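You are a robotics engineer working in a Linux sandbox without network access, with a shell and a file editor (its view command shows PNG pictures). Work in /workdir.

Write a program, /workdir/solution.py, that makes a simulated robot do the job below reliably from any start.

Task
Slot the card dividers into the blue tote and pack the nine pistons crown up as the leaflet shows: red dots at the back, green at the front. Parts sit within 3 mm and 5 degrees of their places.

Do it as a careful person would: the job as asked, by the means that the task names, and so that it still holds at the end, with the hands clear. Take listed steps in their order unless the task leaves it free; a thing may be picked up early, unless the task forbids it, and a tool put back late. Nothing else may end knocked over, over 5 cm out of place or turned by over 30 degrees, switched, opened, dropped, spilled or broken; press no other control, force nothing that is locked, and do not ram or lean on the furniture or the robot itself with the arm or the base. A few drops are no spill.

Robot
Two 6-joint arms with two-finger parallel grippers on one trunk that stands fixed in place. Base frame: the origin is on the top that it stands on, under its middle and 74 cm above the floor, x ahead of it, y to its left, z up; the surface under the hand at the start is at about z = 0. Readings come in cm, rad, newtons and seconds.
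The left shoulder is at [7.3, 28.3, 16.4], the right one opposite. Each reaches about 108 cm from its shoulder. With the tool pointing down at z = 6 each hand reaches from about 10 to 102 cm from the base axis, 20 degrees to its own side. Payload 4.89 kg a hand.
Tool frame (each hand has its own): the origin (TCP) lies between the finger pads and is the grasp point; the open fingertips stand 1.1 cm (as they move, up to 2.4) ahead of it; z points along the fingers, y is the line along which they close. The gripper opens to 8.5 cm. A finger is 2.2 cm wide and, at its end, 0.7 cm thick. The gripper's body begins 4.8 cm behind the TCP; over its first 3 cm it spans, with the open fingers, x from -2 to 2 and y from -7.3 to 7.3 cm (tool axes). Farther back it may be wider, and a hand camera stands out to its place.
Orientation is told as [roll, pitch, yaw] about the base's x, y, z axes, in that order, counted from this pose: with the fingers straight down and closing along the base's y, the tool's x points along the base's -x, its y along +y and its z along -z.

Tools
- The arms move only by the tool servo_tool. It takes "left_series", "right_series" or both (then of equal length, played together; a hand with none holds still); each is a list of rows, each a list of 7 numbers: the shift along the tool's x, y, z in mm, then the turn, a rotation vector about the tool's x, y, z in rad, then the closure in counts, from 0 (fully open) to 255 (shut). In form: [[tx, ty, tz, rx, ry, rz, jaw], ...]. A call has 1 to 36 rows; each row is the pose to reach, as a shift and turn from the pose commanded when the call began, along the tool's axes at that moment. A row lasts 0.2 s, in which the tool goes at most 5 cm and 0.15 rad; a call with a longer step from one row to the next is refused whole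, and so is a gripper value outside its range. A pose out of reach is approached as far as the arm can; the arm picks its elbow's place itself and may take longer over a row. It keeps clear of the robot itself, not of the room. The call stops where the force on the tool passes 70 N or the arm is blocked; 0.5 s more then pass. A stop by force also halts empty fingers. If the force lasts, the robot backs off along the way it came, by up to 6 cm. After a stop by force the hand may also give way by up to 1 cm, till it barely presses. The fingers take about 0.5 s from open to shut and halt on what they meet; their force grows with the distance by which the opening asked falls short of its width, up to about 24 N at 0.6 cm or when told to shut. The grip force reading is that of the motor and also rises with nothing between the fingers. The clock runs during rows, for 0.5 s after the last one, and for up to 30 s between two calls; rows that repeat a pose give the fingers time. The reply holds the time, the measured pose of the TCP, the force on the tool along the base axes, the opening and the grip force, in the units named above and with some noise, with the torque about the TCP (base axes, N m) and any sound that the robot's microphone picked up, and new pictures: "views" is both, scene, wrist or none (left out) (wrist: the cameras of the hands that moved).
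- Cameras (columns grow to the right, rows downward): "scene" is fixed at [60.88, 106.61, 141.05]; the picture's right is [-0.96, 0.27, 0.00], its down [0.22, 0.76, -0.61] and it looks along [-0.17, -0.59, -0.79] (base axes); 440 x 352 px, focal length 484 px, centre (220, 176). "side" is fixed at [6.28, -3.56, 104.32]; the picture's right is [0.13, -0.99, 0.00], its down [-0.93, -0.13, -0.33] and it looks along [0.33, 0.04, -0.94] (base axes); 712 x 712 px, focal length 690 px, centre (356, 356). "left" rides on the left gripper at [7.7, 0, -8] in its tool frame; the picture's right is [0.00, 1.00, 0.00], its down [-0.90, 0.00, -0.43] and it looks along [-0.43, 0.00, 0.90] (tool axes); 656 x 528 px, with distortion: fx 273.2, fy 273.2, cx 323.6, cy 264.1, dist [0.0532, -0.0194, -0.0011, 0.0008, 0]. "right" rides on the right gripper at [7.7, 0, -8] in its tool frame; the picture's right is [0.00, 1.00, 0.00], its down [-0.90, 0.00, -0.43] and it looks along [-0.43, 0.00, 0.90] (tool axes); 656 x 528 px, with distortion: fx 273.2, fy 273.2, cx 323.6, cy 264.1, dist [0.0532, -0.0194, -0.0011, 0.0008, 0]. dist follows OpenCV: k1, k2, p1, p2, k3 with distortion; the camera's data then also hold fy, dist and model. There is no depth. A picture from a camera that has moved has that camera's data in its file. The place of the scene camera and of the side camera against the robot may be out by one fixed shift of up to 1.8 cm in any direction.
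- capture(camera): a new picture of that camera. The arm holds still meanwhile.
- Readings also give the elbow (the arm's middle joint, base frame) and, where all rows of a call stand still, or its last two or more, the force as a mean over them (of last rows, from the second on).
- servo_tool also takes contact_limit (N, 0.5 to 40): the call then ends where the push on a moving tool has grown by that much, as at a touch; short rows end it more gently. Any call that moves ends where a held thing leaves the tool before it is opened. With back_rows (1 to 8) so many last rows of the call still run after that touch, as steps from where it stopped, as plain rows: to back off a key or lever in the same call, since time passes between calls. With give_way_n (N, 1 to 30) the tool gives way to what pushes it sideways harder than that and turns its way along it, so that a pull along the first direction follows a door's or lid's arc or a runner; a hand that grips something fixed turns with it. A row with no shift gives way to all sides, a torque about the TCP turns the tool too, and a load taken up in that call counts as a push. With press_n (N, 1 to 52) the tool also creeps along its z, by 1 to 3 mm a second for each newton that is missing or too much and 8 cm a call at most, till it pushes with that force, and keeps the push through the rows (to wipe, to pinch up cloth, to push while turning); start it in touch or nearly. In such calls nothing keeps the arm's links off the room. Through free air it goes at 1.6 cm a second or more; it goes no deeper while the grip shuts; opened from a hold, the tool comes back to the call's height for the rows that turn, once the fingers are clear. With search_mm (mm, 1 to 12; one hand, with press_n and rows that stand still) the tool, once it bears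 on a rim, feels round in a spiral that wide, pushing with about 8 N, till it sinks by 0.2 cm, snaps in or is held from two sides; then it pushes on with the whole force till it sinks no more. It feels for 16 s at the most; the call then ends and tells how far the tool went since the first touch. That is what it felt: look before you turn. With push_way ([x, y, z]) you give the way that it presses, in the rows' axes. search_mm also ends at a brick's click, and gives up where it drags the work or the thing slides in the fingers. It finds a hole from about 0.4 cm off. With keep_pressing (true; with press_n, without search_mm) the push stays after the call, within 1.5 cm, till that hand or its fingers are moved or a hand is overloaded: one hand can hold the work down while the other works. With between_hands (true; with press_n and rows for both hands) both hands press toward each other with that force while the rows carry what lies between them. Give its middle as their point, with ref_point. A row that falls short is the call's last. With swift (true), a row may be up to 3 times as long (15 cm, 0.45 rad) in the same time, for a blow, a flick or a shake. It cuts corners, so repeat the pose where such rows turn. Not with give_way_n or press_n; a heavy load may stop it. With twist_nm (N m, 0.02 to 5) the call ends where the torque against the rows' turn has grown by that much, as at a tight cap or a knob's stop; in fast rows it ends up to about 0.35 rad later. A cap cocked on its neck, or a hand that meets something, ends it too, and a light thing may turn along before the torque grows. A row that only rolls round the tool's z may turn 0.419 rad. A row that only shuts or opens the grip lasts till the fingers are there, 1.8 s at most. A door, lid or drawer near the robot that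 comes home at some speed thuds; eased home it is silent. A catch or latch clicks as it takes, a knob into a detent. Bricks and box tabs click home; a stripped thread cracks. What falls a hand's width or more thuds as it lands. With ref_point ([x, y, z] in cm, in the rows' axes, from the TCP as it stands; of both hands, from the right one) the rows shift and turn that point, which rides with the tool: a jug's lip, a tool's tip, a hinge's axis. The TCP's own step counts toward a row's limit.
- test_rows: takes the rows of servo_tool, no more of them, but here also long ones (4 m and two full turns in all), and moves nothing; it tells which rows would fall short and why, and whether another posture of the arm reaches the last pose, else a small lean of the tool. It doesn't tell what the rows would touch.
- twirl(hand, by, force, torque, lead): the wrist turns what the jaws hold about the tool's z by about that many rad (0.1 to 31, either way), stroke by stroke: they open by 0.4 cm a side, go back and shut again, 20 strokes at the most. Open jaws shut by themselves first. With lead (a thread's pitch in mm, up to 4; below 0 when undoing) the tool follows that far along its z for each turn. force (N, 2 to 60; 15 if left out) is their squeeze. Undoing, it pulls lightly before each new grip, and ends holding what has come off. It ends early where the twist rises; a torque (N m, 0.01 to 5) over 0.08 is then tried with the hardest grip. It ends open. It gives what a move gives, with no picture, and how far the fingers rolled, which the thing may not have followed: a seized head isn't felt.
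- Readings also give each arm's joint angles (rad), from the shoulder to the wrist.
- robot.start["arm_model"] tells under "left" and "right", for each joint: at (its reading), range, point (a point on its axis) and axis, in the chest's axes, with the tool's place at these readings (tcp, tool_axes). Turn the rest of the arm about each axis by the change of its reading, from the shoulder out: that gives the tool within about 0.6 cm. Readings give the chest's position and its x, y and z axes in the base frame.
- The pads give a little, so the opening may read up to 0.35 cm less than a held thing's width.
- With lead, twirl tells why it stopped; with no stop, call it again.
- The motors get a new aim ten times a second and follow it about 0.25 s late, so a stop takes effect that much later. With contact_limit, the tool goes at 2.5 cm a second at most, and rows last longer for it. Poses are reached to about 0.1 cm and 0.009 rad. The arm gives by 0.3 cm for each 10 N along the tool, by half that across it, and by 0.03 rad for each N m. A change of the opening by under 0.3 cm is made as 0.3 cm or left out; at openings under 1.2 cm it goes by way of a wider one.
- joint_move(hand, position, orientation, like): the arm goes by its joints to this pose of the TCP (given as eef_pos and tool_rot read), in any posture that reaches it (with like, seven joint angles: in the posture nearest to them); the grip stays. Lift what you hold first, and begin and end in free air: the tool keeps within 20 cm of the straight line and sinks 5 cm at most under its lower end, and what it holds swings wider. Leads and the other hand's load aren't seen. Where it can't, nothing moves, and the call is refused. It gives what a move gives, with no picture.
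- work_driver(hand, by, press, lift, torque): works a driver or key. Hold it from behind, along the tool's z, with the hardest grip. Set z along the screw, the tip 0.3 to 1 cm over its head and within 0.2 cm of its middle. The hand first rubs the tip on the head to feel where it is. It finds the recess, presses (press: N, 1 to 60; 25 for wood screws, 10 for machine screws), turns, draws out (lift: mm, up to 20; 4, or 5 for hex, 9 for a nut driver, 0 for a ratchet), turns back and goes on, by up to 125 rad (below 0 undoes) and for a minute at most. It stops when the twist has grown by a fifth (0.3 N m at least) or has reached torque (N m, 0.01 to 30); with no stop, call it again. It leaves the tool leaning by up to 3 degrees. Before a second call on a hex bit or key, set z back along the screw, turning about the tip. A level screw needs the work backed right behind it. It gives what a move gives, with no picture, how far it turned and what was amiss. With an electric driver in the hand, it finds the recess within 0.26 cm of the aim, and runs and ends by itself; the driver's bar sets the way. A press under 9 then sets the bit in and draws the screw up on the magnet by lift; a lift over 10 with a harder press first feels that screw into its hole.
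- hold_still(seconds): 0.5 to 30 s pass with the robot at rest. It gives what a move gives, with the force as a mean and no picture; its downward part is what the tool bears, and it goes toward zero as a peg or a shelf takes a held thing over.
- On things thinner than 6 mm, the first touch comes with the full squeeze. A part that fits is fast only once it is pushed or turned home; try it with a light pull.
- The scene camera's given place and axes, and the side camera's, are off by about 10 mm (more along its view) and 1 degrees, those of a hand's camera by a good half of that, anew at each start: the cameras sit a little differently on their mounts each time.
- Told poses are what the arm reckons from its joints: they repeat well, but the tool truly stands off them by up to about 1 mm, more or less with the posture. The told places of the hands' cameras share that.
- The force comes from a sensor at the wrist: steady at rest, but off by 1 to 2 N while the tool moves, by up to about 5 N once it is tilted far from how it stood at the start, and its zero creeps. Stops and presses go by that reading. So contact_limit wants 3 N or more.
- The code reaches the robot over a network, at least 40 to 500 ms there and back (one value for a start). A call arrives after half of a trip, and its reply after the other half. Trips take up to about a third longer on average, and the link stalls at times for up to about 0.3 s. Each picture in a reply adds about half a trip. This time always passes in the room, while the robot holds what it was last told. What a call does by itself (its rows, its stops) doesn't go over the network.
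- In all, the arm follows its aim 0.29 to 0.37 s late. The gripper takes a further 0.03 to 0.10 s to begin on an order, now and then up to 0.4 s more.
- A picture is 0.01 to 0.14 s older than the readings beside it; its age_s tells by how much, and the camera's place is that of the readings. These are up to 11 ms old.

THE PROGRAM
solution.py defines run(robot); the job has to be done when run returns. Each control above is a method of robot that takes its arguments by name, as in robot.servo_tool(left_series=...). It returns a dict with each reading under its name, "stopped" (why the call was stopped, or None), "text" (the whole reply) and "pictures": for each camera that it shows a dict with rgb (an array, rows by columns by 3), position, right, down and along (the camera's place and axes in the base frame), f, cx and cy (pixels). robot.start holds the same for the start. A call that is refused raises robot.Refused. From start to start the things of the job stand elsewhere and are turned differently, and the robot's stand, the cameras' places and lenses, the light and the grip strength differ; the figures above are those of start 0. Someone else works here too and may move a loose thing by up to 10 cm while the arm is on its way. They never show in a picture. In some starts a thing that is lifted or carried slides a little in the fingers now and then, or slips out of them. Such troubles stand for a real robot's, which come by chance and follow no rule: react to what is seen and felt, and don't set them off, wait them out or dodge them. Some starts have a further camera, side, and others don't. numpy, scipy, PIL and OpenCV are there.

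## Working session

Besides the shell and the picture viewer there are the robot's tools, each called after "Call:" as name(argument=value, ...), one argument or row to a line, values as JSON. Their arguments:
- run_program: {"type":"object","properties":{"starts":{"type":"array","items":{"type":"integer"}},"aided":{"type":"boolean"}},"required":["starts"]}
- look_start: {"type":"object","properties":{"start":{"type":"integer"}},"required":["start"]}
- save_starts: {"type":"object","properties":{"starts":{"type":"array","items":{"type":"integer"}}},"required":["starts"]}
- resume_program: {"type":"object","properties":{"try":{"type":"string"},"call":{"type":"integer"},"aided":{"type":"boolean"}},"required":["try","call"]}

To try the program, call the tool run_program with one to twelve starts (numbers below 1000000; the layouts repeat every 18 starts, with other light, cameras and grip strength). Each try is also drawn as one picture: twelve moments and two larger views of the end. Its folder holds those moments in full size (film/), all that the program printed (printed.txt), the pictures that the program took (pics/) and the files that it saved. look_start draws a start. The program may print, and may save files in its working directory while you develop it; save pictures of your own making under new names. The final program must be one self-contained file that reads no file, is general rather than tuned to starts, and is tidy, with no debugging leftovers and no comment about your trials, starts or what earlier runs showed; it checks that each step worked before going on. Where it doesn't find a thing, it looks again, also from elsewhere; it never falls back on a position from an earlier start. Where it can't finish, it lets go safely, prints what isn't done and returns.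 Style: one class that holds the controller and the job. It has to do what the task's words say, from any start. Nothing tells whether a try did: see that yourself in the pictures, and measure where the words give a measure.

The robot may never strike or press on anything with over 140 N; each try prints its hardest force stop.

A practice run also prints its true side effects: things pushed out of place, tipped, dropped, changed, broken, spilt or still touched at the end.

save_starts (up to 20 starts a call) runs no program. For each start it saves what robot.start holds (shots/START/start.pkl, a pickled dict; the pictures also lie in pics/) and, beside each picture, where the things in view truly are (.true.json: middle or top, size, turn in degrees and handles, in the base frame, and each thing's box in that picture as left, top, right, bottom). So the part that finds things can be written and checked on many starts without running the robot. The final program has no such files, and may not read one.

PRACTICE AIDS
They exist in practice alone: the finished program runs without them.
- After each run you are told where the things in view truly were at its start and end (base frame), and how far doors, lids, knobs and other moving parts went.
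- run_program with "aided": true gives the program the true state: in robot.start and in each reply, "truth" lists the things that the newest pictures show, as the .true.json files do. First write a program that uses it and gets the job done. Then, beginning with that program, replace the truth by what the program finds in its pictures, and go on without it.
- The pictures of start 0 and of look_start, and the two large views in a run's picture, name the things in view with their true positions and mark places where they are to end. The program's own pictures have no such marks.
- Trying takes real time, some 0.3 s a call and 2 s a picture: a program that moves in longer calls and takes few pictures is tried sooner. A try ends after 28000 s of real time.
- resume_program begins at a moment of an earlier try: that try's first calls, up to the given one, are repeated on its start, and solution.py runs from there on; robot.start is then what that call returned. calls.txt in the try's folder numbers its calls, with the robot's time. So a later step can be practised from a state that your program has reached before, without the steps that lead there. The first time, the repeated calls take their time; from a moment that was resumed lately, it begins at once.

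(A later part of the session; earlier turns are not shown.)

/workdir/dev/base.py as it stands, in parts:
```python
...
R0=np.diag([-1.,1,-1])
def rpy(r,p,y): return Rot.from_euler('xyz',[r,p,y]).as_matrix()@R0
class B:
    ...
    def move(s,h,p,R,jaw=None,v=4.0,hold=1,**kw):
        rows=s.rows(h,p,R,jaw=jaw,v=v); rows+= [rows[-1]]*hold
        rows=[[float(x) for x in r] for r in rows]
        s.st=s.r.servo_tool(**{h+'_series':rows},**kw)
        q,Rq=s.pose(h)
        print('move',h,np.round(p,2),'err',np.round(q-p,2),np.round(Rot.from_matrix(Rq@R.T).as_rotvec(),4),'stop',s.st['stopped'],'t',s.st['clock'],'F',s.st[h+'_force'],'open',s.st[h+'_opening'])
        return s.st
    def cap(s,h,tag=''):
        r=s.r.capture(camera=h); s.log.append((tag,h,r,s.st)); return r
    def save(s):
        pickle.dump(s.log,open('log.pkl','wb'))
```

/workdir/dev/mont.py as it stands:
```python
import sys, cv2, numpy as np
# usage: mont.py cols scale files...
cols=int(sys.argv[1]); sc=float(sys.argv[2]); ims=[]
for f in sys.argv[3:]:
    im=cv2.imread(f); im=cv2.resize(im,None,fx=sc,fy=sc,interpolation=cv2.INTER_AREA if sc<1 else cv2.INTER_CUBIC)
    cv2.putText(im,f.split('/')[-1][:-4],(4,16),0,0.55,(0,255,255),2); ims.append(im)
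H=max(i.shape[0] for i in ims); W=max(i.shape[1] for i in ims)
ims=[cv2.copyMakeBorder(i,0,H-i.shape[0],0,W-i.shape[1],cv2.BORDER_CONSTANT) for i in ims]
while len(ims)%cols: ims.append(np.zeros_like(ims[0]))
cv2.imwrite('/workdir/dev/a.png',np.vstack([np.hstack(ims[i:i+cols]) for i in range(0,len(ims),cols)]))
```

View /workdir/dev/b.png

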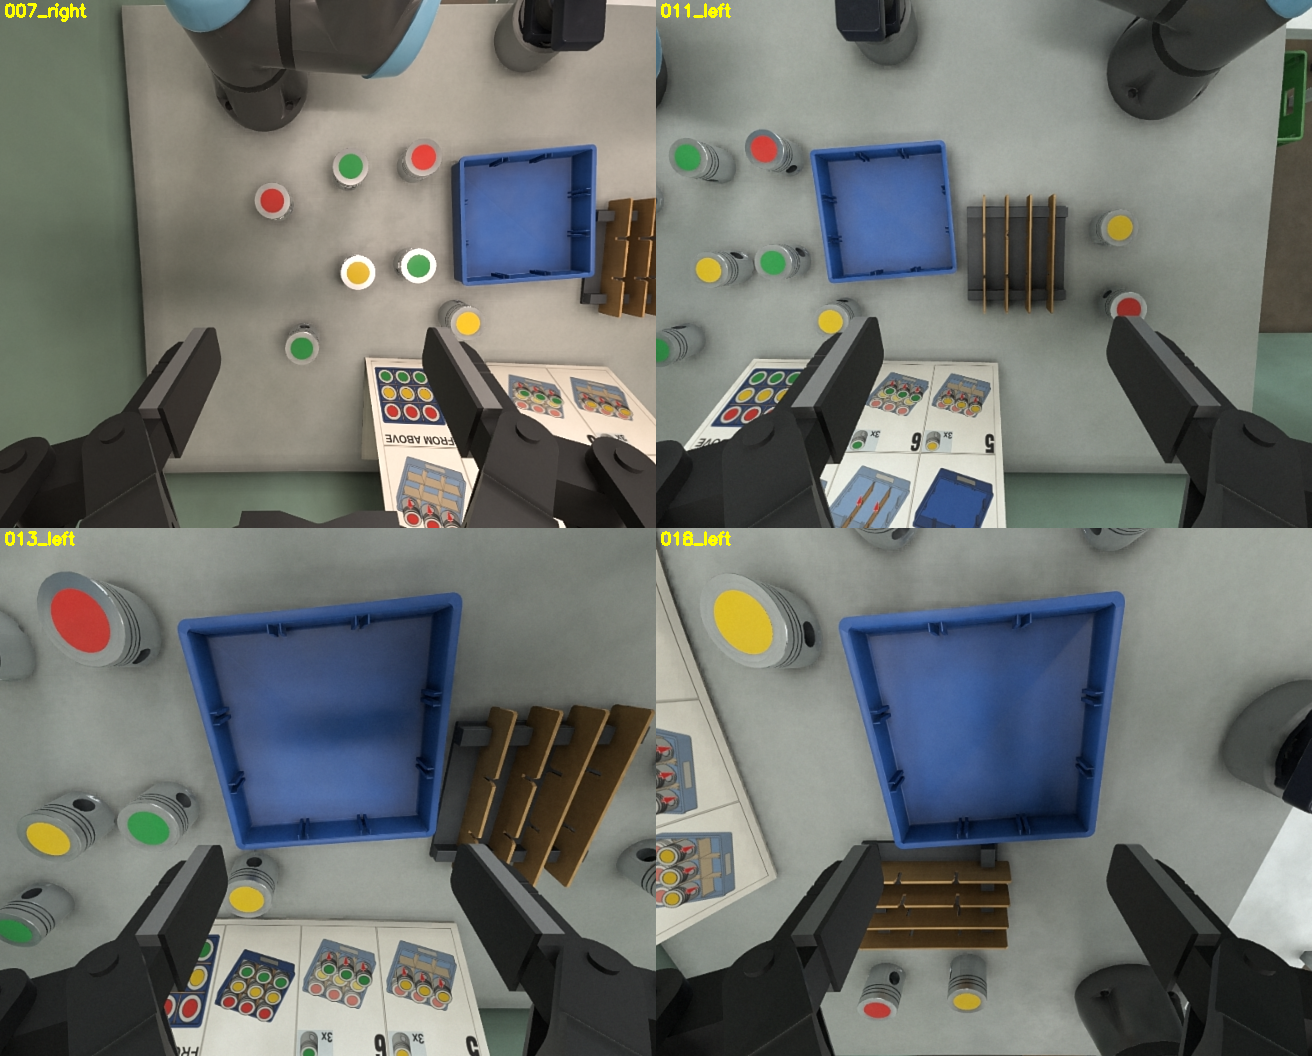

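View /workdir/dev/a.png

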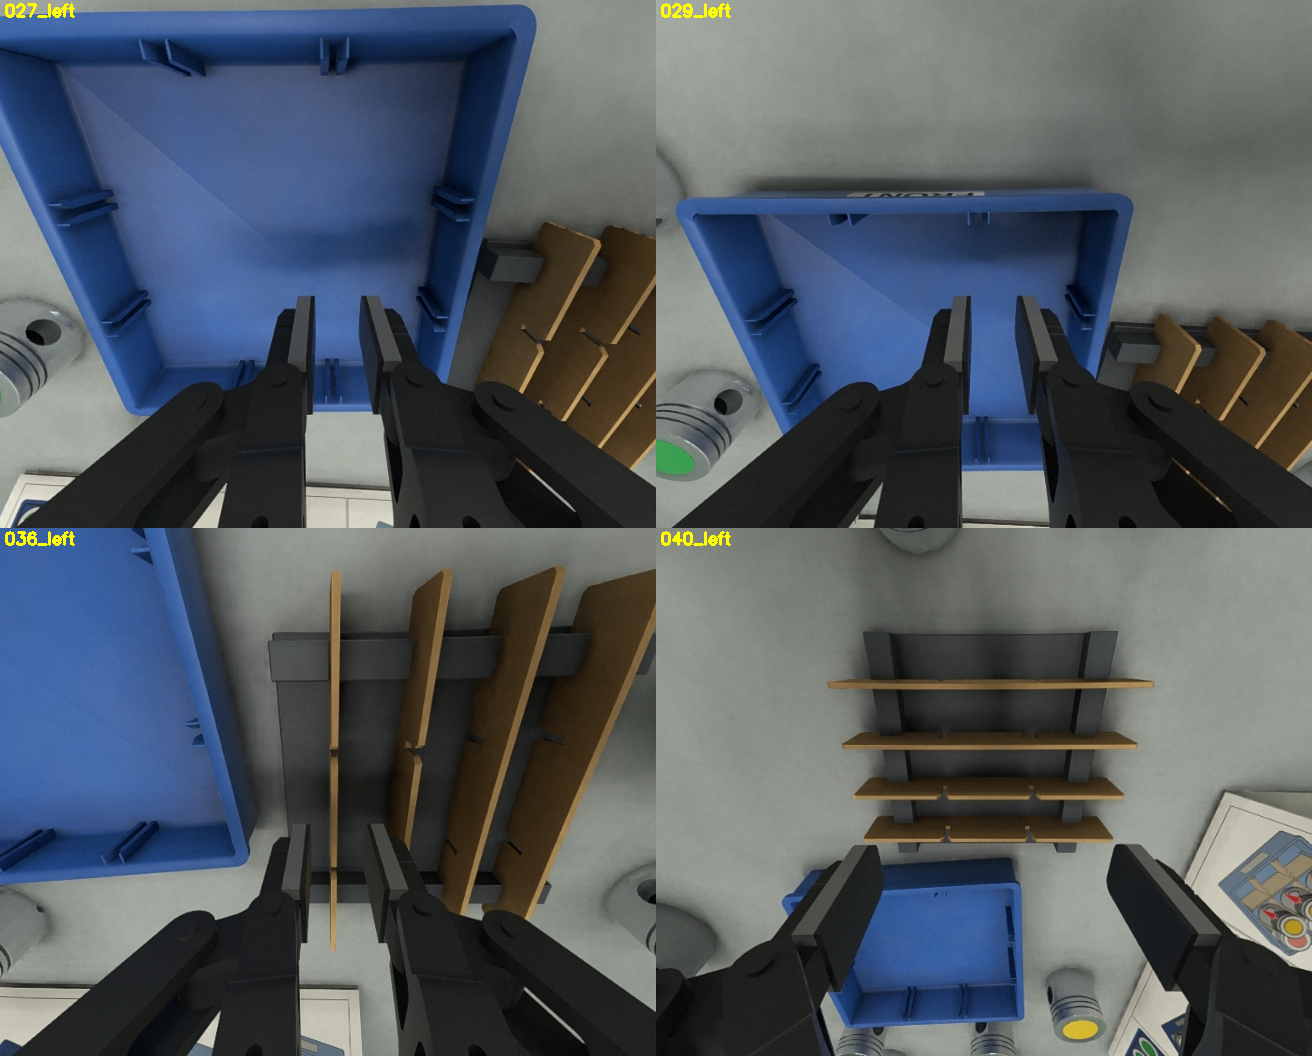

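```bash
cd /workdir/runs/003_start0/pics; python3 -c "
import cv2,numpy as np
a=cv2.imread('027_left.png'); b=cv2.imread('032_left.png'); c=cv2.imread('044_left.png')
def z(im,x,y,w,h,s): 
    t=cv2.resize(im[y:y+h,x:x+w],None,fx=s,fy=s,interpolation=cv2.INTER_CUBIC); return np.clip(t*1.5,0,255).astype('uint8')
r1=np.hstack([z(a,290,10,82,82,4),z(a,125,10,82,82,4),z(a,40,165,82,82,4),z(a,295,340,82,82,4)])
cv2.imwrite('/workdir/dev/a.png',np.vstack([r1,np.hstack([b,c])]))
"
```

```text
(no output)
```

View /workdir/dev/a.png

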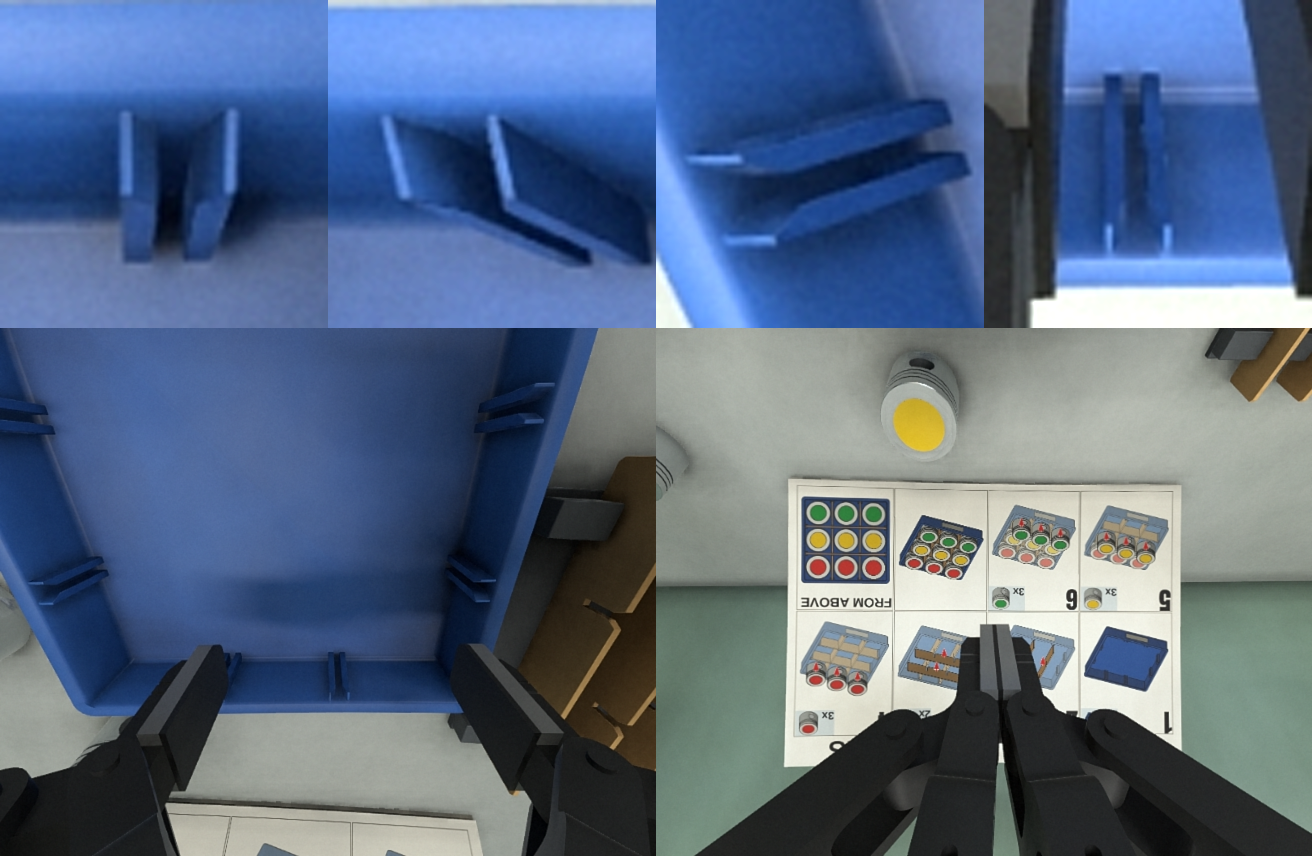

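```bash
cd /workdir; cat > dev/v0.py <<'EOF'
import pickle, numpy as np, cv2
from scipy.spatial.transform import Rotation as Rot
from scipy.optimize import least_squares
from scipy import ndimage as ndi
class V:
    def __init__(s,p,cal=np.zeros(6)):
        s.p=p; s.rgb=p['rgb']; s.K=np.array([[p['f'],0,p['cx']],[0,p.get('fy',p['f']),p['cy']],[0,0,1.]]); s.D=np.array(p.get('dist',np.zeros(5)),float)
        s.R0=Rot.from_matrix(np.array([p['right'],p['down'],p['along']]).T).as_matrix(); s.t0=np.array(p['position'],float); s.set(cal)
    def set(s,cal): s.R=s.R0@Rot.from_rotvec(cal[3:]).as_matrix(); s.t=s.t0+s.R0@cal[:3]; return s
    def proj(s,P):
        c=(np.atleast_2d(P)-s.t)@s.R
        return cv2.projectPoints(c.reshape(-1,1,3),np.zeros(3),np.zeros(3),s.K,s.D)[0].reshape(-1,2)-0.5
    def rays(s,uv):
        n=cv2.undistortPointsIter((np.array(uv,float)+0.5).reshape(-1,1,2),s.K,s.D,None,None,(3,30,1e-9)).reshape(-1,2)
        return np.c_[n,np.ones(len(n))]@s.R.T
    def onz(s,uv,z):
        d=s.rays(uv); return s.t+d*((z-s.t[2])/d[:,2])[:,None]
def edge(img,uv,n,w):
    ts=np.arange(-w,w+.01,0.5); P=uv[:,None]+ts[None,:,None]*n[:,None]
    v=ndi.map_coordinates(img,[P[...,1],P[...,0]],order=1,mode='nearest')
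    g=-np.diff(v,axis=1); gs=ndi.gaussian_filter1d(g,1.5,axis=1); k=gs.argmax(1); tm=(ts[1:]+ts[:-1])/2
    W=np.clip(g,0,None)*(abs(tm[None]-tm[k][:,None])<=2.1)
    t=(W*tm).sum(1)/(W.sum(1)+1e-9); return uv+t[:,None]*n, W.sum(1)
def feat(rgb,c):
    r,g,b=np.moveaxis(rgb.astype(np.float32),2,0)
    return {'r':r-g,'y':(r+g)/2-b,'g':g-r,'b':b-r}[c]
EOF
cat > dev/t1.py <<'EOF'
import sys; sys.path.insert(0,'dev')
from v0 import *
log=pickle.load(open('runs/003_start0/log.pkl','rb'))
print(str(log[3][2]['truth'])[:400])
import json
T=json.load(open('shots/0/pics/000_side.true.json'))['things']
pis=[(o['name'][0],np.array(o['centre'][:2])) for o in T if 'dot' in o['name']]
views=[V(r['pictures'][h]) for tag,h,r,st in log if h=='left']
obs=[]
for i,v in enumerate(views):
    hsv=cv2.cvtColor(v.rgb,cv2.COLOR_RGB2HSV)
    H,S=hsv[...,0].astype(int),hsv[...,1]
    for c,m in (('r',(H<8)|(H>170)),('y',(H>18)&(H<32)),('g',(H>55)&(H<85))):
        n,lab,st,ce=cv2.connectedComponentsWithStats((m&(S>120)&(hsv[...,2]>60)).astype('uint8'))
        for k in range(1,n):
            if st[k,4]<200: continue
            cnt=max(cv2.findContours((lab==k).astype('uint8'),0,1)[0],key=len)[:,0].astype(float)
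            if cnt.min()<3 or cnt[:,0].max()>652 or cnt[:,1].max()>524: continue
            nr=cnt-ce[k]; nr/=np.linalg.norm(nr,axis=1)[:,None]
            e,_=edge(feat(v.rgb,c),cnt,nr,3)
            P=v.onz(e,4.8)[:,:2]; m0=P.mean(0); rr=np.linalg.norm(P-m0,axis=1)
            j=np.argmin([np.linalg.norm(m0-q) if cc==c else 99 for cc,q in pis])
            if np.linalg.norm(m0-pis[j][1])<3 and rr.std()<0.1: obs.append((i,j,e[::3]))
print(len(obs))
def res(x):
    for v in views: v.set(x[:6])
    out=[]
    for i,j,e in obs:
        v=views[i]; P=v.onz(e,4.8); c=x[8+2*j:10+2*j]; d=np.linalg.norm(P[0]-v.t)
        out.append((np.linalg.norm(P[:,:2]-c,axis=1)-x[6])*273/d-x[7])
    out.append((x[8:]-np.concatenate([q for _,q in pis]))*0.1)
    return np.concatenate(out)
x=least_squares(res,np.r_[np.zeros(6),1.8,0,np.concatenate([q for _,q in pis])],loss='soft_l1',f_scale=0.3).x
print(np.round(x[:8],4),np.round(x[8:]-np.concatenate([q for _,q in pis]),2),res(x).std())
np.save('dev/cal0.npy',x[:6])
for i,j,e in obs:
    P=views[i].onz(e,4.8)[:,:2]; A=np.c_[2*P,np.ones(len(P))]; s=np.linalg.lstsq(A,(P**2).sum(1),rcond=None)[0]
    print(i,j,pis[j][0],np.round(s[:2]-x[8+2*j:10+2*j],3),round(np.sqrt(s[2]+s[:2]@s[:2]),3),end=' | ')
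EOF
python3 dev/t1.py
```

```text
[{'name': 'blue piston tote', 'centre': [28.2, -0.1, 1.9], 'size': [19.7, 19.7, 3.8], 'yaw': -86.0, 'tilt': 0, 'foot_top_z': [0.0, 3.8]}, {'name': 'card divider', 'centre': [34.7, 25.9, 2.3], 'size': [0.3, 18.8, 3.4], 'yaw': -90.0, 'tilt': 180, 'foot_top_z': [0.6, 4.0]}, {'name': 'card divider', 'centre': [34.7, 22.3, 2.3], 'size': [0.3, 18.8, 3.4], 'yaw': -90.0, 'tilt': 180, 'foot_top_z': [0.6, 4
31
[-5.9580e-01  3.9080e-01  1.2062e+00  1.8000e-03  1.0000e-03  4.9000e-03
  1.8425e+00 -1.9100e-02] [ 0.08  0.    0.11  0.1   0.06  0.06  0.07  0.03  0.05 -0.01  0.15  0.09
  0.09  0.04  0.07  0.05  0.09  0.03] 0.1987610842492791
0 0 r [0.033 0.045] 1.847 | 0 5 y [0.021 0.021] 1.834 | 0 3 y [0.024 0.045] 1.839 | 0 4 y [0.043 0.033] 1.836 | 0 8 g [0.03  0.032] 1.823 | 0 6 g [0.043 0.045] 1.817 | 1 0 r [-0.004 -0.012] 1.845 | 1 3 y [-0.001 -0.017] 1.848 | 1 4 y [ 0.02  -0.021] 1.843 | 1 6 g [ 0.006 -0.006] 1.831 | 2 1 r [0.023 0.031] 1.855 | 2 4 y [ 0.006 -0.019] 1.843 | 2 6 g [-0.011 -0.004] 1.836 | 3 1 r [-0.025 -0.025] 1.838 | 3 4 y [-0.006 -0.001] 1.842 | 3 5 y [-0.033 -0.022] 1.847 | 4 0 r [0.011 0.   ] 1.848 | 4 4 y [ 0.038 -0.022] 1.838 | 4 3 y [ 0.009 -0.006] 1.851 | 4 8 g [-0.002 -0.017] 1.834 | 4 6 g [ 0.026 -0.005] 1.83 | 4 7 g [ 0.026 -0.015] 1.836 | 5 0 r [-0.017  0.025] 1.853 | 5 2 r [ 0. -0.] 1.853 | 5 4 y [0.021 0.019] 1.822 | 5 3 y [-0.024  0.013] 1.845 | 5 6 g [-0.013  0.013] 1.829 | 5 8 g [-0.018  0.016] 1.826 | 5 7 g [-0.028  0.013] 1.834 | 11 4 y [-0.059  0.044] 1.85 | 12 4 y [-0.01   0.012] 1.838 | 
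```

```bash
cd /workdir; cat > dev/t2.py <<'EOF'
import sys; sys.path.insert(0,'dev')
from v0 import *
log=pickle.load(open('runs/003_start0/log.pkl','rb'))
cal=np.load('dev/cal0.npy')
views=[V(r['pictures'][h],cal) for tag,h,r,st in log if h=='left']
def rot(a): return np.array([[np.cos(a),-np.sin(a)],[np.sin(a),np.cos(a)]])
pose=np.array([28.28,-0.05,np.radians(4)]); a=10.1; z=3.75
for it in range(3):
    obs=[]
    for i in (1,2,3,4,5,6,7,8):
        v=views[i]; F=feat(v.rgb,'b')
        for k in range(4):
            n=rot(pose[2]+k*np.pi/2)[:,0]; t=np.array([-n[1],n[0]])
            if (v.t[:2]-pose[:2])@n>a-0.3: continue
            s=np.linspace(-9,9,40); P=np.c_[pose[:2]+a*n+s[:,None]*t,np.full(40,z)]
            uv=v.proj(P); u2=v.proj(P+np.r_[t,0]*0.01)-uv; u3=v.proj(P+np.r_[n,0]*0.01)-uv
            nr=np.c_[-u2[:,1],u2[:,0]]; nr/=np.linalg.norm(nr,axis=1)[:,None]; nr*=np.sign((nr*u3).sum(1))[:,None]
            ok=(uv[:,0]>8)&(uv[:,0]<648)&(uv[:,1]>4)&(uv[:,1]<520)
            e,w=edge(F,uv,nr,[8,4,3][it]); ok&=w>50
            o=e+3*nr; ok&=ndi.map_coordinates(v.rgb[...,0].astype(float),[o[:,1],o[:,0]],order=1)>80
            if ok.sum()>3: obs.append((i,k,e[ok]))
    def res(x,sep=False):
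        out=[]
        for i,k,e in obs:
            v=views[i]; P=v.onz(e,x[4]); n=rot(x[2]+k*np.pi/2)[:,0]
            out.append((P[:,:2]-x[:2])@n-x[3])
        return out if sep else np.concatenate(out)
    x=least_squares(res,np.r_[pose,a,z],loss='cauchy',f_scale=0.03).x; pose,a,z=x[:3],x[3],x[4]
    print(x,np.degrees(x[2]))
for (i,k,e),r in zip(obs,res(x,True)): print(i,k,len(e),round(np.median(r),3),round(1.48*np.median(abs(r-np.median(r))),3),end=' | ')
# rectified views
def rect(v,c,yaw,z,w,h,ppc):
    xs=(np.arange(int(w*ppc))+.5)/ppc-w/2; ys=(np.arange(int(h*ppc))+.5)/ppc-h/2
    X,Y=np.meshgrid(xs,ys); P=np.c_[np.c_[Y.ravel(),X.ravel()]@rot(yaw).T+c,np.full(X.size,z)]
    uv=v.proj(P).astype('float32').reshape(*X.shape,2); return cv2.remap(v.rgb,uv[...,0],uv[...,1],cv2.INTER_CUBIC)
ims=[]
for vi,zz,cc in ((6,3.5,(-9,3.15)),(6,0.2,(-9,3.15)),(7,3.5,(-9,3.15)),(6,3.5,(-9,-3.15)),(6,3.5,(-3.15,9)),(6,0.2,(-3.15,9))):
    c=pose[:2]+rot(pose[2])@np.array(cc)
    im=np.clip(rect(views[vi],c,pose[2],zz,4,4,100)*1.5,0,255).astype('uint8')[:,:,::-1].copy()
    for q in range(0,400,50):
        for r in range(0,400,50): cv2.circle(im,(q,r),1,(0,255,255),-1)
    ims.append(im)
cv2.imwrite('dev/a.png',np.vstack([np.hstack(ims[:3]),np.hstack(ims[3:])]))
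EOF
python3 dev/t2.py
```

```text
[28.23911803 -0.08080794  0.07634932 10.15358997  3.78732572] 4.374493679818882
[28.238449   -0.0813996   0.07636458 10.15294582  3.78752333] 4.3753682120959265
[28.23864373 -0.08106857  0.07634005 10.15300236  3.78794475] 4.373962723423048
1 0 40 0.02 0.008 | 1 1 9 -0.009 0.002 | 1 2 40 -0.006 0.01 | 1 3 40 0.013 0.003 | 2 0 40 -0.009 0.008 | 2 1 15 0.012 0.005 | 2 2 40 0.011 0.003 | 2 3 40 0.007 0.003 | 3 0 39 -0.014 0.006 | 3 1 17 -0.013 0.009 | 3 2 40 -0.012 0.004 | 3 3 40 -0.009 0.003 | 4 0 40 0.032 0.005 | 4 1 16 0.005 0.005 | 4 2 40 -0.018 0.002 | 4 3 40 0.014 0.008 | 5 0 40 -0.015 0.008 | 5 1 34 0.017 0.004 | 5 2 40 0.014 0.003 | 5 3 40 -0.017 0.007 | 6 0 8 0.016 0.006 | 6 1 14 0.003 0.005 | 6 2 37 -0.003 0.002 | 6 3 32 -0.01 0.004 | 7 0 13 0.013 0.007 | 7 1 13 -0.016 0.003 | 7 3 32 0.014 0.004 | 8 0 29 -0.027 0.006 | 8 1 7 -0.019 0.002 | 8 3 14 -0.004 0.008 | 
```

View /workdir/dev/a.png

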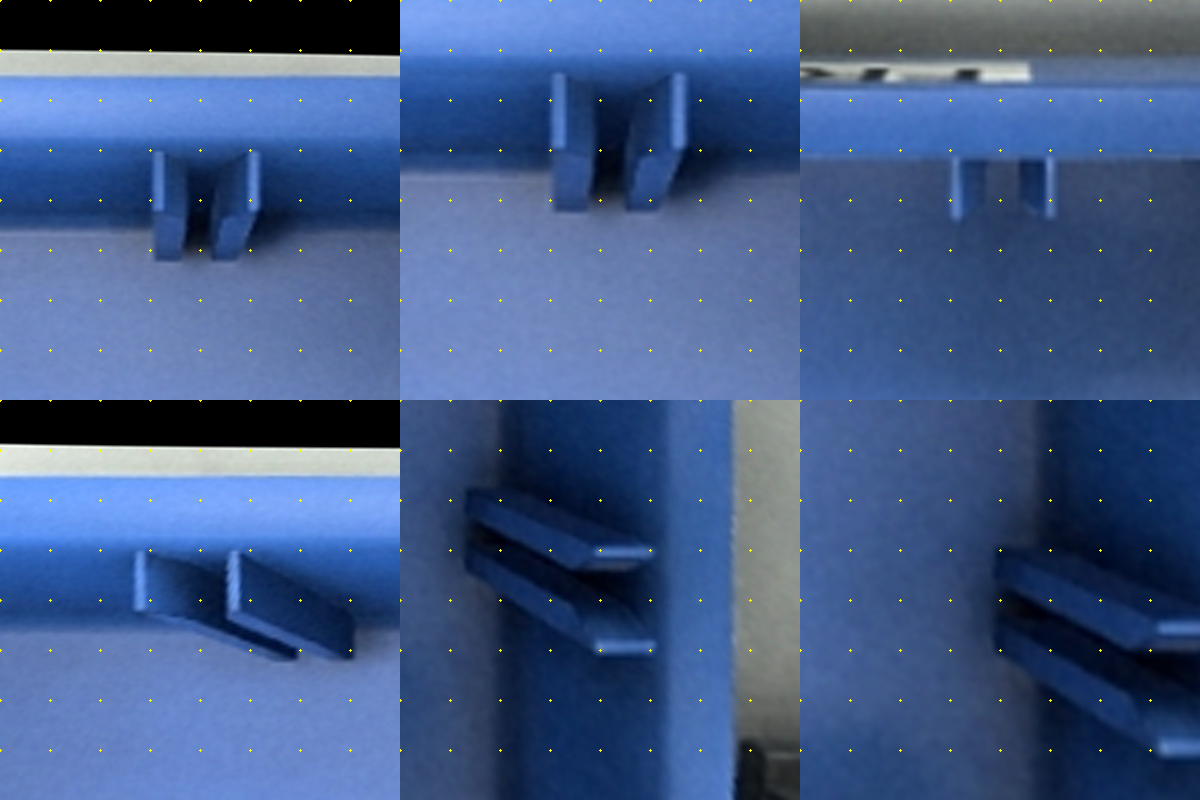

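```bash
cd /workdir; cat > dev/e2.py <<'EOF'
def run(robot):
    b=B(robot)
    for h in ('left','right'):
        p,R=b.pose(h); b.move(h,[p[0],p[1],38],R)
    b.move('right',[42,-30,25],rpy(0,0,0))
    # reach limits
    for phi in (0,60):
      for yaw in (0,0.785,1.57,2.36,-0.785,-1.57,-2.36):
        ok=None
        for r in (26,24,23,22,21,20,19,18,17):
            p=[6+r*np.cos(np.radians(phi)),-42+r*np.sin(np.radians(phi))]
            rows=[b.rows('right',[42,-30,25],rpy(0,0,yaw),n=1)[0],b.rows('right',[*p,14],rpy(0,0,yaw),n=1)[0],b.rows('right',[*p,5.5],rpy(0,0,yaw),n=1)[0]]
            t=robot.test_rows(right_series=[[float(x) for x in q] for q in rows])['text']
            if 'every' not in t: break
            ok=r
        print('REACH',phi,yaw,ok,t[:200])
    b.move('right',[50,-35,35],rpy(0,0,0))
    # finger tips
    b.move('left',[36,15,38],rpy(0,0,0))
    b.move('left',[45,12,14],rpy(0,0,1.57))
    b.move('left',[47,24,14],rpy(0,0,0))
    for jaw in (0,40,70,90,130,190,225,245,255):
        b.move('left',[48,24,3.2],rpy(0,0,0),jaw=jaw,hold=4)
        b.cap('left','jaw%d'%jaw)
        st=b.move('left',[48,24,0.5],rpy(0,0,0),v=0.1,contact_limit=4)
        print('TIP',jaw,st['left_opening'],st['left_eef_pos'],st['left_force'])
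        if jaw in (0,255): print(st['text'])
        b.move('left',[48,24,3.2],rpy(0,0,0))
    # small moves
    b.move('left',[30,3,12],rpy(0,0,0))
    for k in range(4): b.move('left',[30,3,12],rpy(0,0,0),hold=0)
    for k in range(4): b.move('left',[30.05,3.05,12],rpy(0,0,0.003),hold=2)
    for k in range(3):
        b.st=robot.servo_tool(left_series=[[0,0,0,0,0,0,255]]); print(b.st['left_eef_pos'],b.st['left_tool_rot'],b.cap('left')['pictures']['left']['position'])
    for k in range(8):
        b.st=robot.servo_tool(left_series=[[0,0.2,0,0,0,0,255]]); print(b.st['left_eef_pos'],b.st['left_tool_rot'])
    for k in range(6):
        b.st=robot.servo_tool(left_series=[[0,0,0,0,0,0.002,255]]); print(b.st['left_eef_pos'],b.st['left_tool_rot'])
    # room
    b.move('left',[40,10,45],rpy(0,0,0),jaw=0)
    for p,o in (([40,10,50],(0,1.3,0)),([40,-5,45],(0,1.3,0)),([42,25,55],(0,1.3,0)),([42,20,40],(0,1.0,1.57)),([42,0,40],(0,1.0,1.57))):
        b.move('left',p,rpy(*o)); b.cap('left','room')
    b.save()
EOF
cat dev/base.py dev/e2.py > solution.py
```

```text
(no output)
```

Call:
run_program(
  starts=[0],
)

```text
start 0: the program ran to its end; ended at 141 s after 150 calls; force stops 0; side effects: none; picture: runs/004_start0/film.png
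truly, at the start (base frame, cm): blue piston tote middle [28.2, -0.1, 1.9], turned -86.0 degrees; card divider middle [34.7, 25.9, 2.3], turned -90.0 degrees; card divider middle [34.7, 22.3, 2.3], turned -90.0 degrees; card divider middle [34.7, 18.7, 2.3], turned -90.0 degrees; card divider middle [34.7, 15.1, 2.3], turned -90.0 degrees; red-dot piston middle [19.1, -16.8, 2.4], turned -51.0 degrees; red-dot piston middle [43.2, 37.4, 2.4], turned -43.0 degrees; red-dot piston middle [25.4, -39.9, 2.4], turned -14.0 degrees; yellow-dot piston middle [36.7, -26.5, 2.4], turned 51.0 degrees; yellow-dot piston middle [44.9, -8.9, 2.4], turned 81.0 degrees; yellow-dot piston middle [30.6, 35.5, 2.4], turned -102.0 degrees; green-dot piston middle [35.6, -17.0, 2.4], turned -146.0 degrees; green-dot piston middle [49.1, -35.6, 2.4], turned -95.0 degrees; green-dot piston middle [20.3, -27.8, 2.4], turned 93.0 degrees; tote leaflet middle [62.8, -3.9, 13.3], turned -92.0 degrees; divider rest middle [34.7, 20.5, 1.0], turned -90.0 degrees
truly, at the end (base frame, cm): blue piston tote middle [27.9, -0.5, 1.9], turned -86.0 degrees; card divider middle [34.7, 24.1, 2.3], turned -99.0 degrees; card divider middle [34.2, 20.6, 2.3], turned -99.0 degrees; card divider middle [33.5, 17.1, 2.3], turned -99.0 degrees; card divider middle [33.2, 13.4, 2.3], turned -99.0 degrees; red-dot piston middle [19.1, -16.8, 2.4], turned -51.0 degrees; red-dot piston middle [43.2, 37.4, 2.4], turned -43.0 degrees; red-dot piston middle [25.4, -39.9, 2.4], turned -14.0 degrees; yellow-dot piston middle [36.7, -26.5, 2.4], turned 51.0 degrees; yellow-dot piston middle [44.9, -8.9, 2.4], turned 81.0 degrees; yellow-dot piston middle [30.6, 35.5, 2.4], turned -102.0 degrees; green-dot piston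 middle [35.6, -17.0, 2.4], turned -146.0 degrees; green-dot piston middle [49.1, -35.6, 2.4], turned -95.0 degrees; green-dot piston middle [20.3, -27.8, 2.4], turned 93.0 degrees; tote leaflet middle [62.8, -3.9, 13.3], turned -92.0 degrees; divider rest middle [33.9, 18.8, 1.0], turned -99.0 degrees
 0.002] stop None t 95.7 F [-0.4, -0.1, -0.3] open 0.0
move left [30  3 12] err [-0.04  0.01 -0.02] [-0.005 -0.004  0.002] stop None t 96.6 F [-0.2, -0.1, -0.1] open 0.0
move left [30  3 12] err [-0.01 -0.02  0.01] [0.005 0.002 0.002] stop None t 97.7 F [-0.2, -0.1, -0.3] open 0.0
move left [30  3 12] err [-0.01 -0.02  0.  ] [0.005 0.002 0.002] stop None t 98.6 F [0.1, -0.1, -0.3] open 0.0
move left [30  3 12] err [ 0.   -0.02  0.  ] [-0.004  0.006 -0.007] stop None t 99.6 F [-0.4, -0.2, 0.0] open 0.0
move left [30.05  3.05 12.  ] err [0.04 0.02 0.01] [-0.005 -0.003 -0.001] stop None t 101.0 F [-0.5, -0.2, -0.2] open 0.0
move left [30.05  3.05 12.  ] err [0.04 0.   0.01] [ 0.002 -0.007 -0.001] stop None t 102.4 F [-0.6, -0.3, 0.1] open 0.0
move left [30.05  3.05 12.  ] err [-0.04  0.04  0.02] [0.005 0.002 0.008] stop None t 103.8 F [-0.3, -0.5, 0.3] open 0.0
move left [30.05  3.05 12.  ] err [-0.03  0.05  0.02] [-0.004  0.003 -0.001] stop None t 105.2 F [-0.5, -0.2, 0.0] open 0.0
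[30.02, 3.1, 12.02] [-0.004, 0.003, 0.002] [22.43  3.16 20.01]
[30.02, 3.1, 12.02] [-0.004, 0.003, 0.002] [22.43  3.16 20.01]
[30.02, 3.1, 12.02] [-0.004, 0.003, 0.002] [22.43  3.16 20.01]
[30.02, 3.1, 12.02] [-0.004, 0.003, 0.002]
[30.02, 3.1, 12.02] [-0.004, 0.003, 0.002]
[30.02, 3.1, 12.02] [-0.004, 0.003, 0.002]
[30.02, 3.1, 12.02] [-0.004, 0.003, 0.002]
[30.04, 3.18, 12.01] [-0.004, 0.005, 0.002]
[30.04, 3.17, 12.01] [-0.004, 0.005, 0.002]
[30.04, 3.17, 12.01] [-0.004, 0.005, 0.002]
[30.04, 3.17, 12.01] [-0.004, 0.005, 0.002]
[30.04, 3.17, 12.01] [-0.004, 0.005, 0.002]
[30.05, 3.17, 12.01] [-0.003, 0.005, -0.007]
[30.05, 3.17, 12.01] [-0.003, 0.005, -0.007]
[30.05, 3.17, 12.01] [-0.003, 0.005, -0.007]
[30.04, 3.17, 12.01] [-0.003, 0.005, -0.007]
[30.05, 3.17, 12.01] [-0.003, 0.005, -0.007]
move left [40 10 45] err [-0.03  0.04 -0.02] [ 0.    0.   -0.01] stop None t 125.8 F [-0.5, -0.5, -0.2] open 8.53
move left [40 10 50] err [ 0.01 -0.05 -0.02] [ 0.    -0.008  0.004] stop None t 129.0 F [0.8, 0.7, 0.4] open 8.53
move left [40 -5 45] err [-0.21  2.96  0.84] [-0.0008  0.006   0.0049] stop None t 131.2 F [0.5, 1.1, 0.7] open 8.53
move left [42 25 55] err [-0.04 -0.07  0.03] [-0.0008 -0.001   0.0029] stop None t 134.1 F [0.7, 0.3, 0.7] open 8.53
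move left [42 20 40] err [0.04 0.01 0.02] [-0.002  -0.0027 -0.0058] stop None t 138.3 F [-0.5, -0.4, -1.0] open 8.53
move left [42  0 40] err [ 0.07  0.03 -0.12] [-0.     -0.0011  0.0027] stop None t 140.9 F [-0.5, -0.4, -1.0] open 8.53
```

```bash
cd /workdir/runs/004_start0; grep -E "REACH|TIP" printed.txt | cut -c1-230; grep -A18 "TIP 0 " printed.txt | cut -c1-200; cd pics; ls *_left.png | tail -5 | xargs python3 /workdir/dev/mont.py 3 0.66
```

```text
REACH 0 0 22 right hand would fall short: row 3 (row 3: the arm would meet the robot's body; short by 1.1 cm and 0.0 rad; no clear posture reaches the last pose from here; it does with the tool turned by [-0.192, 
REACH 0 0.785 22 right hand would fall short: row 3 (row 3: the arm would meet the robot's body; short by 8.3 cm and 0.0 rad; no clear posture reaches the last pose from here; it does with the tool turned by [-0.192, 
REACH 0 1.57 22 right hand would fall short: row 3 (row 3: the arm would meet the robot's body; short by 1.1 cm and 0.0 rad; no clear posture reaches the last pose from here; it does with the tool turned by [-0.192, 
REACH 0 2.36 22 right hand would fall short: row 3 (row 3: the arm would meet the robot's body; short by 1.1 cm and 0.0 rad; no clear posture reaches the last pose from here; it does with the tool turned by [-0.192, 
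REACH 0 -0.785 23 right hand would fall short: row 3 (row 3: the arm would meet the robot's body; short by 4.5 cm and 0.0 rad; no clear posture reaches the last pose from here; it does with the tool turned by [-0.192, 
REACH 0 -1.57 22 right hand would fall short: row 3 (row 3: the arm would meet the robot's body; short by 1.1 cm and 0.0 rad; no clear posture reaches the last pose from here; it does with the tool turned by [0.0, 0.2
REACH 0 -2.36 22 right hand would fall short: row 3 (row 3: the arm would meet the robot's body; short by 8.3 cm and 0.0 rad; no clear posture reaches the last pose from here; it does with the tool turned by [0.192, 0
REACH 60 0 23 right hand would fall short: row 3 (row 3: the arm would meet the robot's body; short by 2.9 cm and 0.0 rad; no clear posture reaches the last pose from here; it does with the tool turned by [-0.262, 
REACH 60 0.785 23 right hand would fall short: row 3 (row 3: the arm would meet the robot's body; short by 2.5 cm and 0.0 rad; no clear posture reaches the last pose from here; it does with the tool turned by [-0.192, 
REACH 60 1.57 22 right hand would fall short: row 3 (row 3: the arm would meet the robot's body; short by 8.0 cm and 0.0 rad; no clear posture reaches the last pose from here; it does with the tool turned by [0.0, -0.
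REACH 60 2.36 22 right hand would fall short: row 3 (row 3: the arm would meet the robot's body; short by 1.1 cm and 0.0 rad; no clear posture reaches the last pose from here; it does with the tool turned by [0.0, -0.
REACH 60 -0.785 22 right hand would fall short: row 3 (row 3: the arm would meet the robot's body; short by 1.1 cm and 0.0 rad; no clear posture reaches the last pose from here; it does with the tool turned by [-0.192, 
REACH 60 -1.57 22 right hand would fall short: row 3 (row 3: the arm would meet the robot's body; short by 8.0 cm and 0.0 rad; no clear posture reaches the last pose from here; it does with the tool turned by [0.0, 0.2
REACH 60 -2.36 22 right hand would fall short: row 3 (row 3: the arm would meet the robot's body; short by 1.1 cm and 0.0 rad; no clear posture reaches the last pose from here; it does with the tool turned by [0.0, -0.
TIP 0 8.53 [48.05, 23.96, 1.08] [-0.1, 0.2, 0.5]
TIP 40 7.25 [47.98, 23.94, 1.53] [-0.3, 0.3, 0.6]
TIP 70 6.23 [48.02, 23.98, 1.84] [-0.4, -0.1, 1.1]
TIP 90 5.51 [48.03, 23.98, 1.99] [-0.2, 0.0, 0.4]
TIP 130 4.15 [48.04, 23.97, 2.23] [-0.2, -0.2, 1.3]
TIP 190 2.12 [48.05, 23.99, 2.39] [-0.2, -0.1, 0.4]
TIP 225 1.04 [48.01, 23.98, 2.41] [-0.7, -0.3, 0.8]
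TIP 245 0.29 [48.01, 24.0, 2.41] [-0.2, -0.4, 0.7]
TIP 255 0.0 [48.02, 24.01, 2.37] [-0.7, -0.5, 0.6]
TIP 0 8.53 [48.05, 23.96, 1.08] [-0.1, 0.2, 0.5]
clock: 38.3
left_eef_pos: [48.05, 23.96, 1.08]
left_tool_rot: [0.0, -0.005, 0.0]
left_force: [-0.1, 0.2, 0.5]
left_torque: [-0.02, -0.02, -0.01]
left_opening: 8.53
left_grasp_force: 0.1
left_joint angles: [0.108, 0.267, 0.0, 2.265, 2.538, 1.573, 0.11]
left_elbow: [17.1, 40.1, 57.39]
right_eef_pos: [50.04, -34.99, 34.96]
right_tool_rot: [0.0, 0.0, 0.0]
right_force: [-0.4, -0.4, -1.4]
right_torque: [0.07, -0.03, -0.01]
right_opening: 8.53
right_grasp_force: 0.1
right_joint angles: [-0.148, -0.159, 0.0, 1.709, 1.552, 1.571, -0.148]
right_elbow: [-0.52, -40.3, 58.4]
left joints allow a turn about the tool's z of: [3.142, -2.793]
```

View /workdir/dev/a.png

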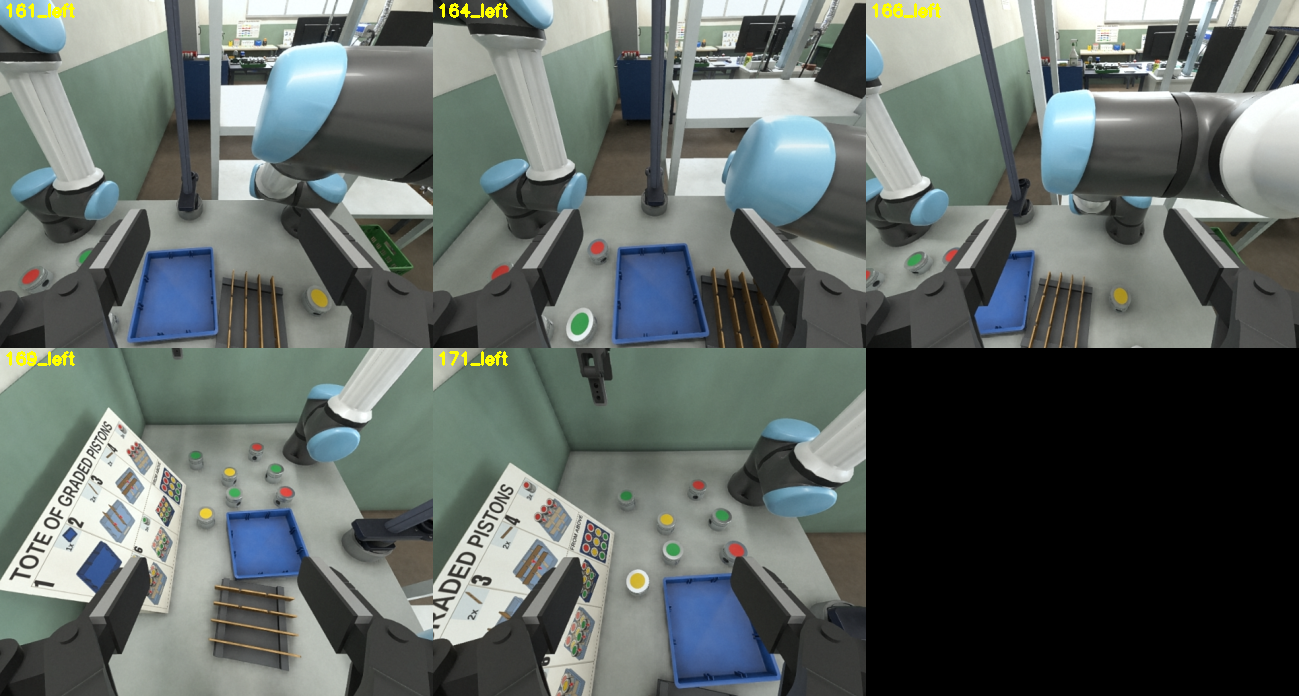

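```bash
cd /workdir; cat > dev/t3.py <<'EOF'
import sys; sys.path.insert(0,'dev')
from v0 import *
log=pickle.load(open('runs/004_start0/log.pkl','rb'))
cal=np.load('dev/cal0.npy')
vs=[V(r['pictures'][h],cal) for tag,h,r,st in log if tag=='room']
def tri(obs):
    A=np.zeros((3,3));b=np.zeros(3)
    for v,uv in obs:
        d=v.rays([uv])[0]; d/=np.linalg.norm(d); M=np.eye(3)-np.outer(d,d); A+=M; b+=M@v.t
    return np.round(np.linalg.solve(A,b),1)
k=1/0.66
print('shelf corner',tri([(vs[0],(219*k,127*k)),(vs[1],((680-433)*k,118*k))]))
print('post at table edge',tri([(vs[0],(215*k,135*k)),(vs[1],((673-433)*k,125*k))]))
print('table corner',vs[4].onz([((571-433)*k,(451-348)*k),((760-433)*k,(451-348)*k)],0))
print('table near edge',vs[0].onz([(150*k,200*k),(240*k,200*k)],0))
sift=cv2.SIFT_create(contrastThreshold=0.01)
for a,b in ((0,1),(0,2),(3,4)):
    ka,da=sift.detectAndCompute(vs[a].rgb,None); kb,db=sift.detectAndCompute(vs[b].rgb,None)
    pts=[]
    for m,n in cv2.BFMatcher().knnMatch(da,db,2):
        if m.distance<0.7*n.distance:
            P=tri([(vs[a],ka[m.queryIdx].pt),(vs[b],kb[m.trainIdx].pt)])
            if np.linalg.norm(vs[a].proj(P)[0]-ka[m.queryIdx].pt)<1.5 and -80<P[0]<2: pts.append(tuple(P.tolist()))
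    print(sorted(set(pts)))
# scene cameras: overlay a grid on candidate planes
ims=[]
for s,c in ((0,'scene'),(5,'scene'),(6,'scene'),(8,'scene'),(4,'scene'),(17,'scene')):
    d=pickle.load(open(f'shots/{s}/start.pkl','rb')); v=V(d['pictures'][c]); im=v.rgb[:,:,::-1].copy()
    for x in (-30,-20,-10,60,70,80):
        p=v.proj([[x,-70,0],[x,60,0]]).astype(int); cv2.line(im,tuple(p[0]),tuple(p[1]),(0,255,255),1)
    for y in (-60,-70):
        p=v.proj([[-30,y,0],[80,y,0]]).astype(int); cv2.line(im,tuple(p[0]),tuple(p[1]),(0,0,255),1)
    ims.append(im)
cv2.imwrite('dev/a.png',np.vstack([np.hstack(ims[:3]),np.hstack(ims[3:])]))
EOF
python3 dev/t3.py
```

```text
shelf corner [-29.5  11.8  21.3]
post at table edge [-31.9   9.8  16.5]
table corner [[ 7.41697821e+01 -6.37236503e+01  0.00000000e+00]
 [-4.31889294e+00 -6.26136321e+01 -7.10542736e-15]]
table near edge [[-4.95394823e+00 -1.71660379e+01  7.10542736e-15]
 [-4.74692241e+00  2.06221294e+01 -7.10542736e-15]]
[(-19.0, 12.9, -14.5)]
[(-65.4, -59.9, -69.5), (-23.3, 142.6, -40.4), (-15.5, 136.7, -45.7), (-14.2, 131.8, -56.4), (-2.4, -23.3, 52.2), (-2.3, 2.7, 7.8), (-1.7, 3.3, 6.8), (1.0, -19.8, 51.0), (1.8, -23.7, 47.3)]
[]
```

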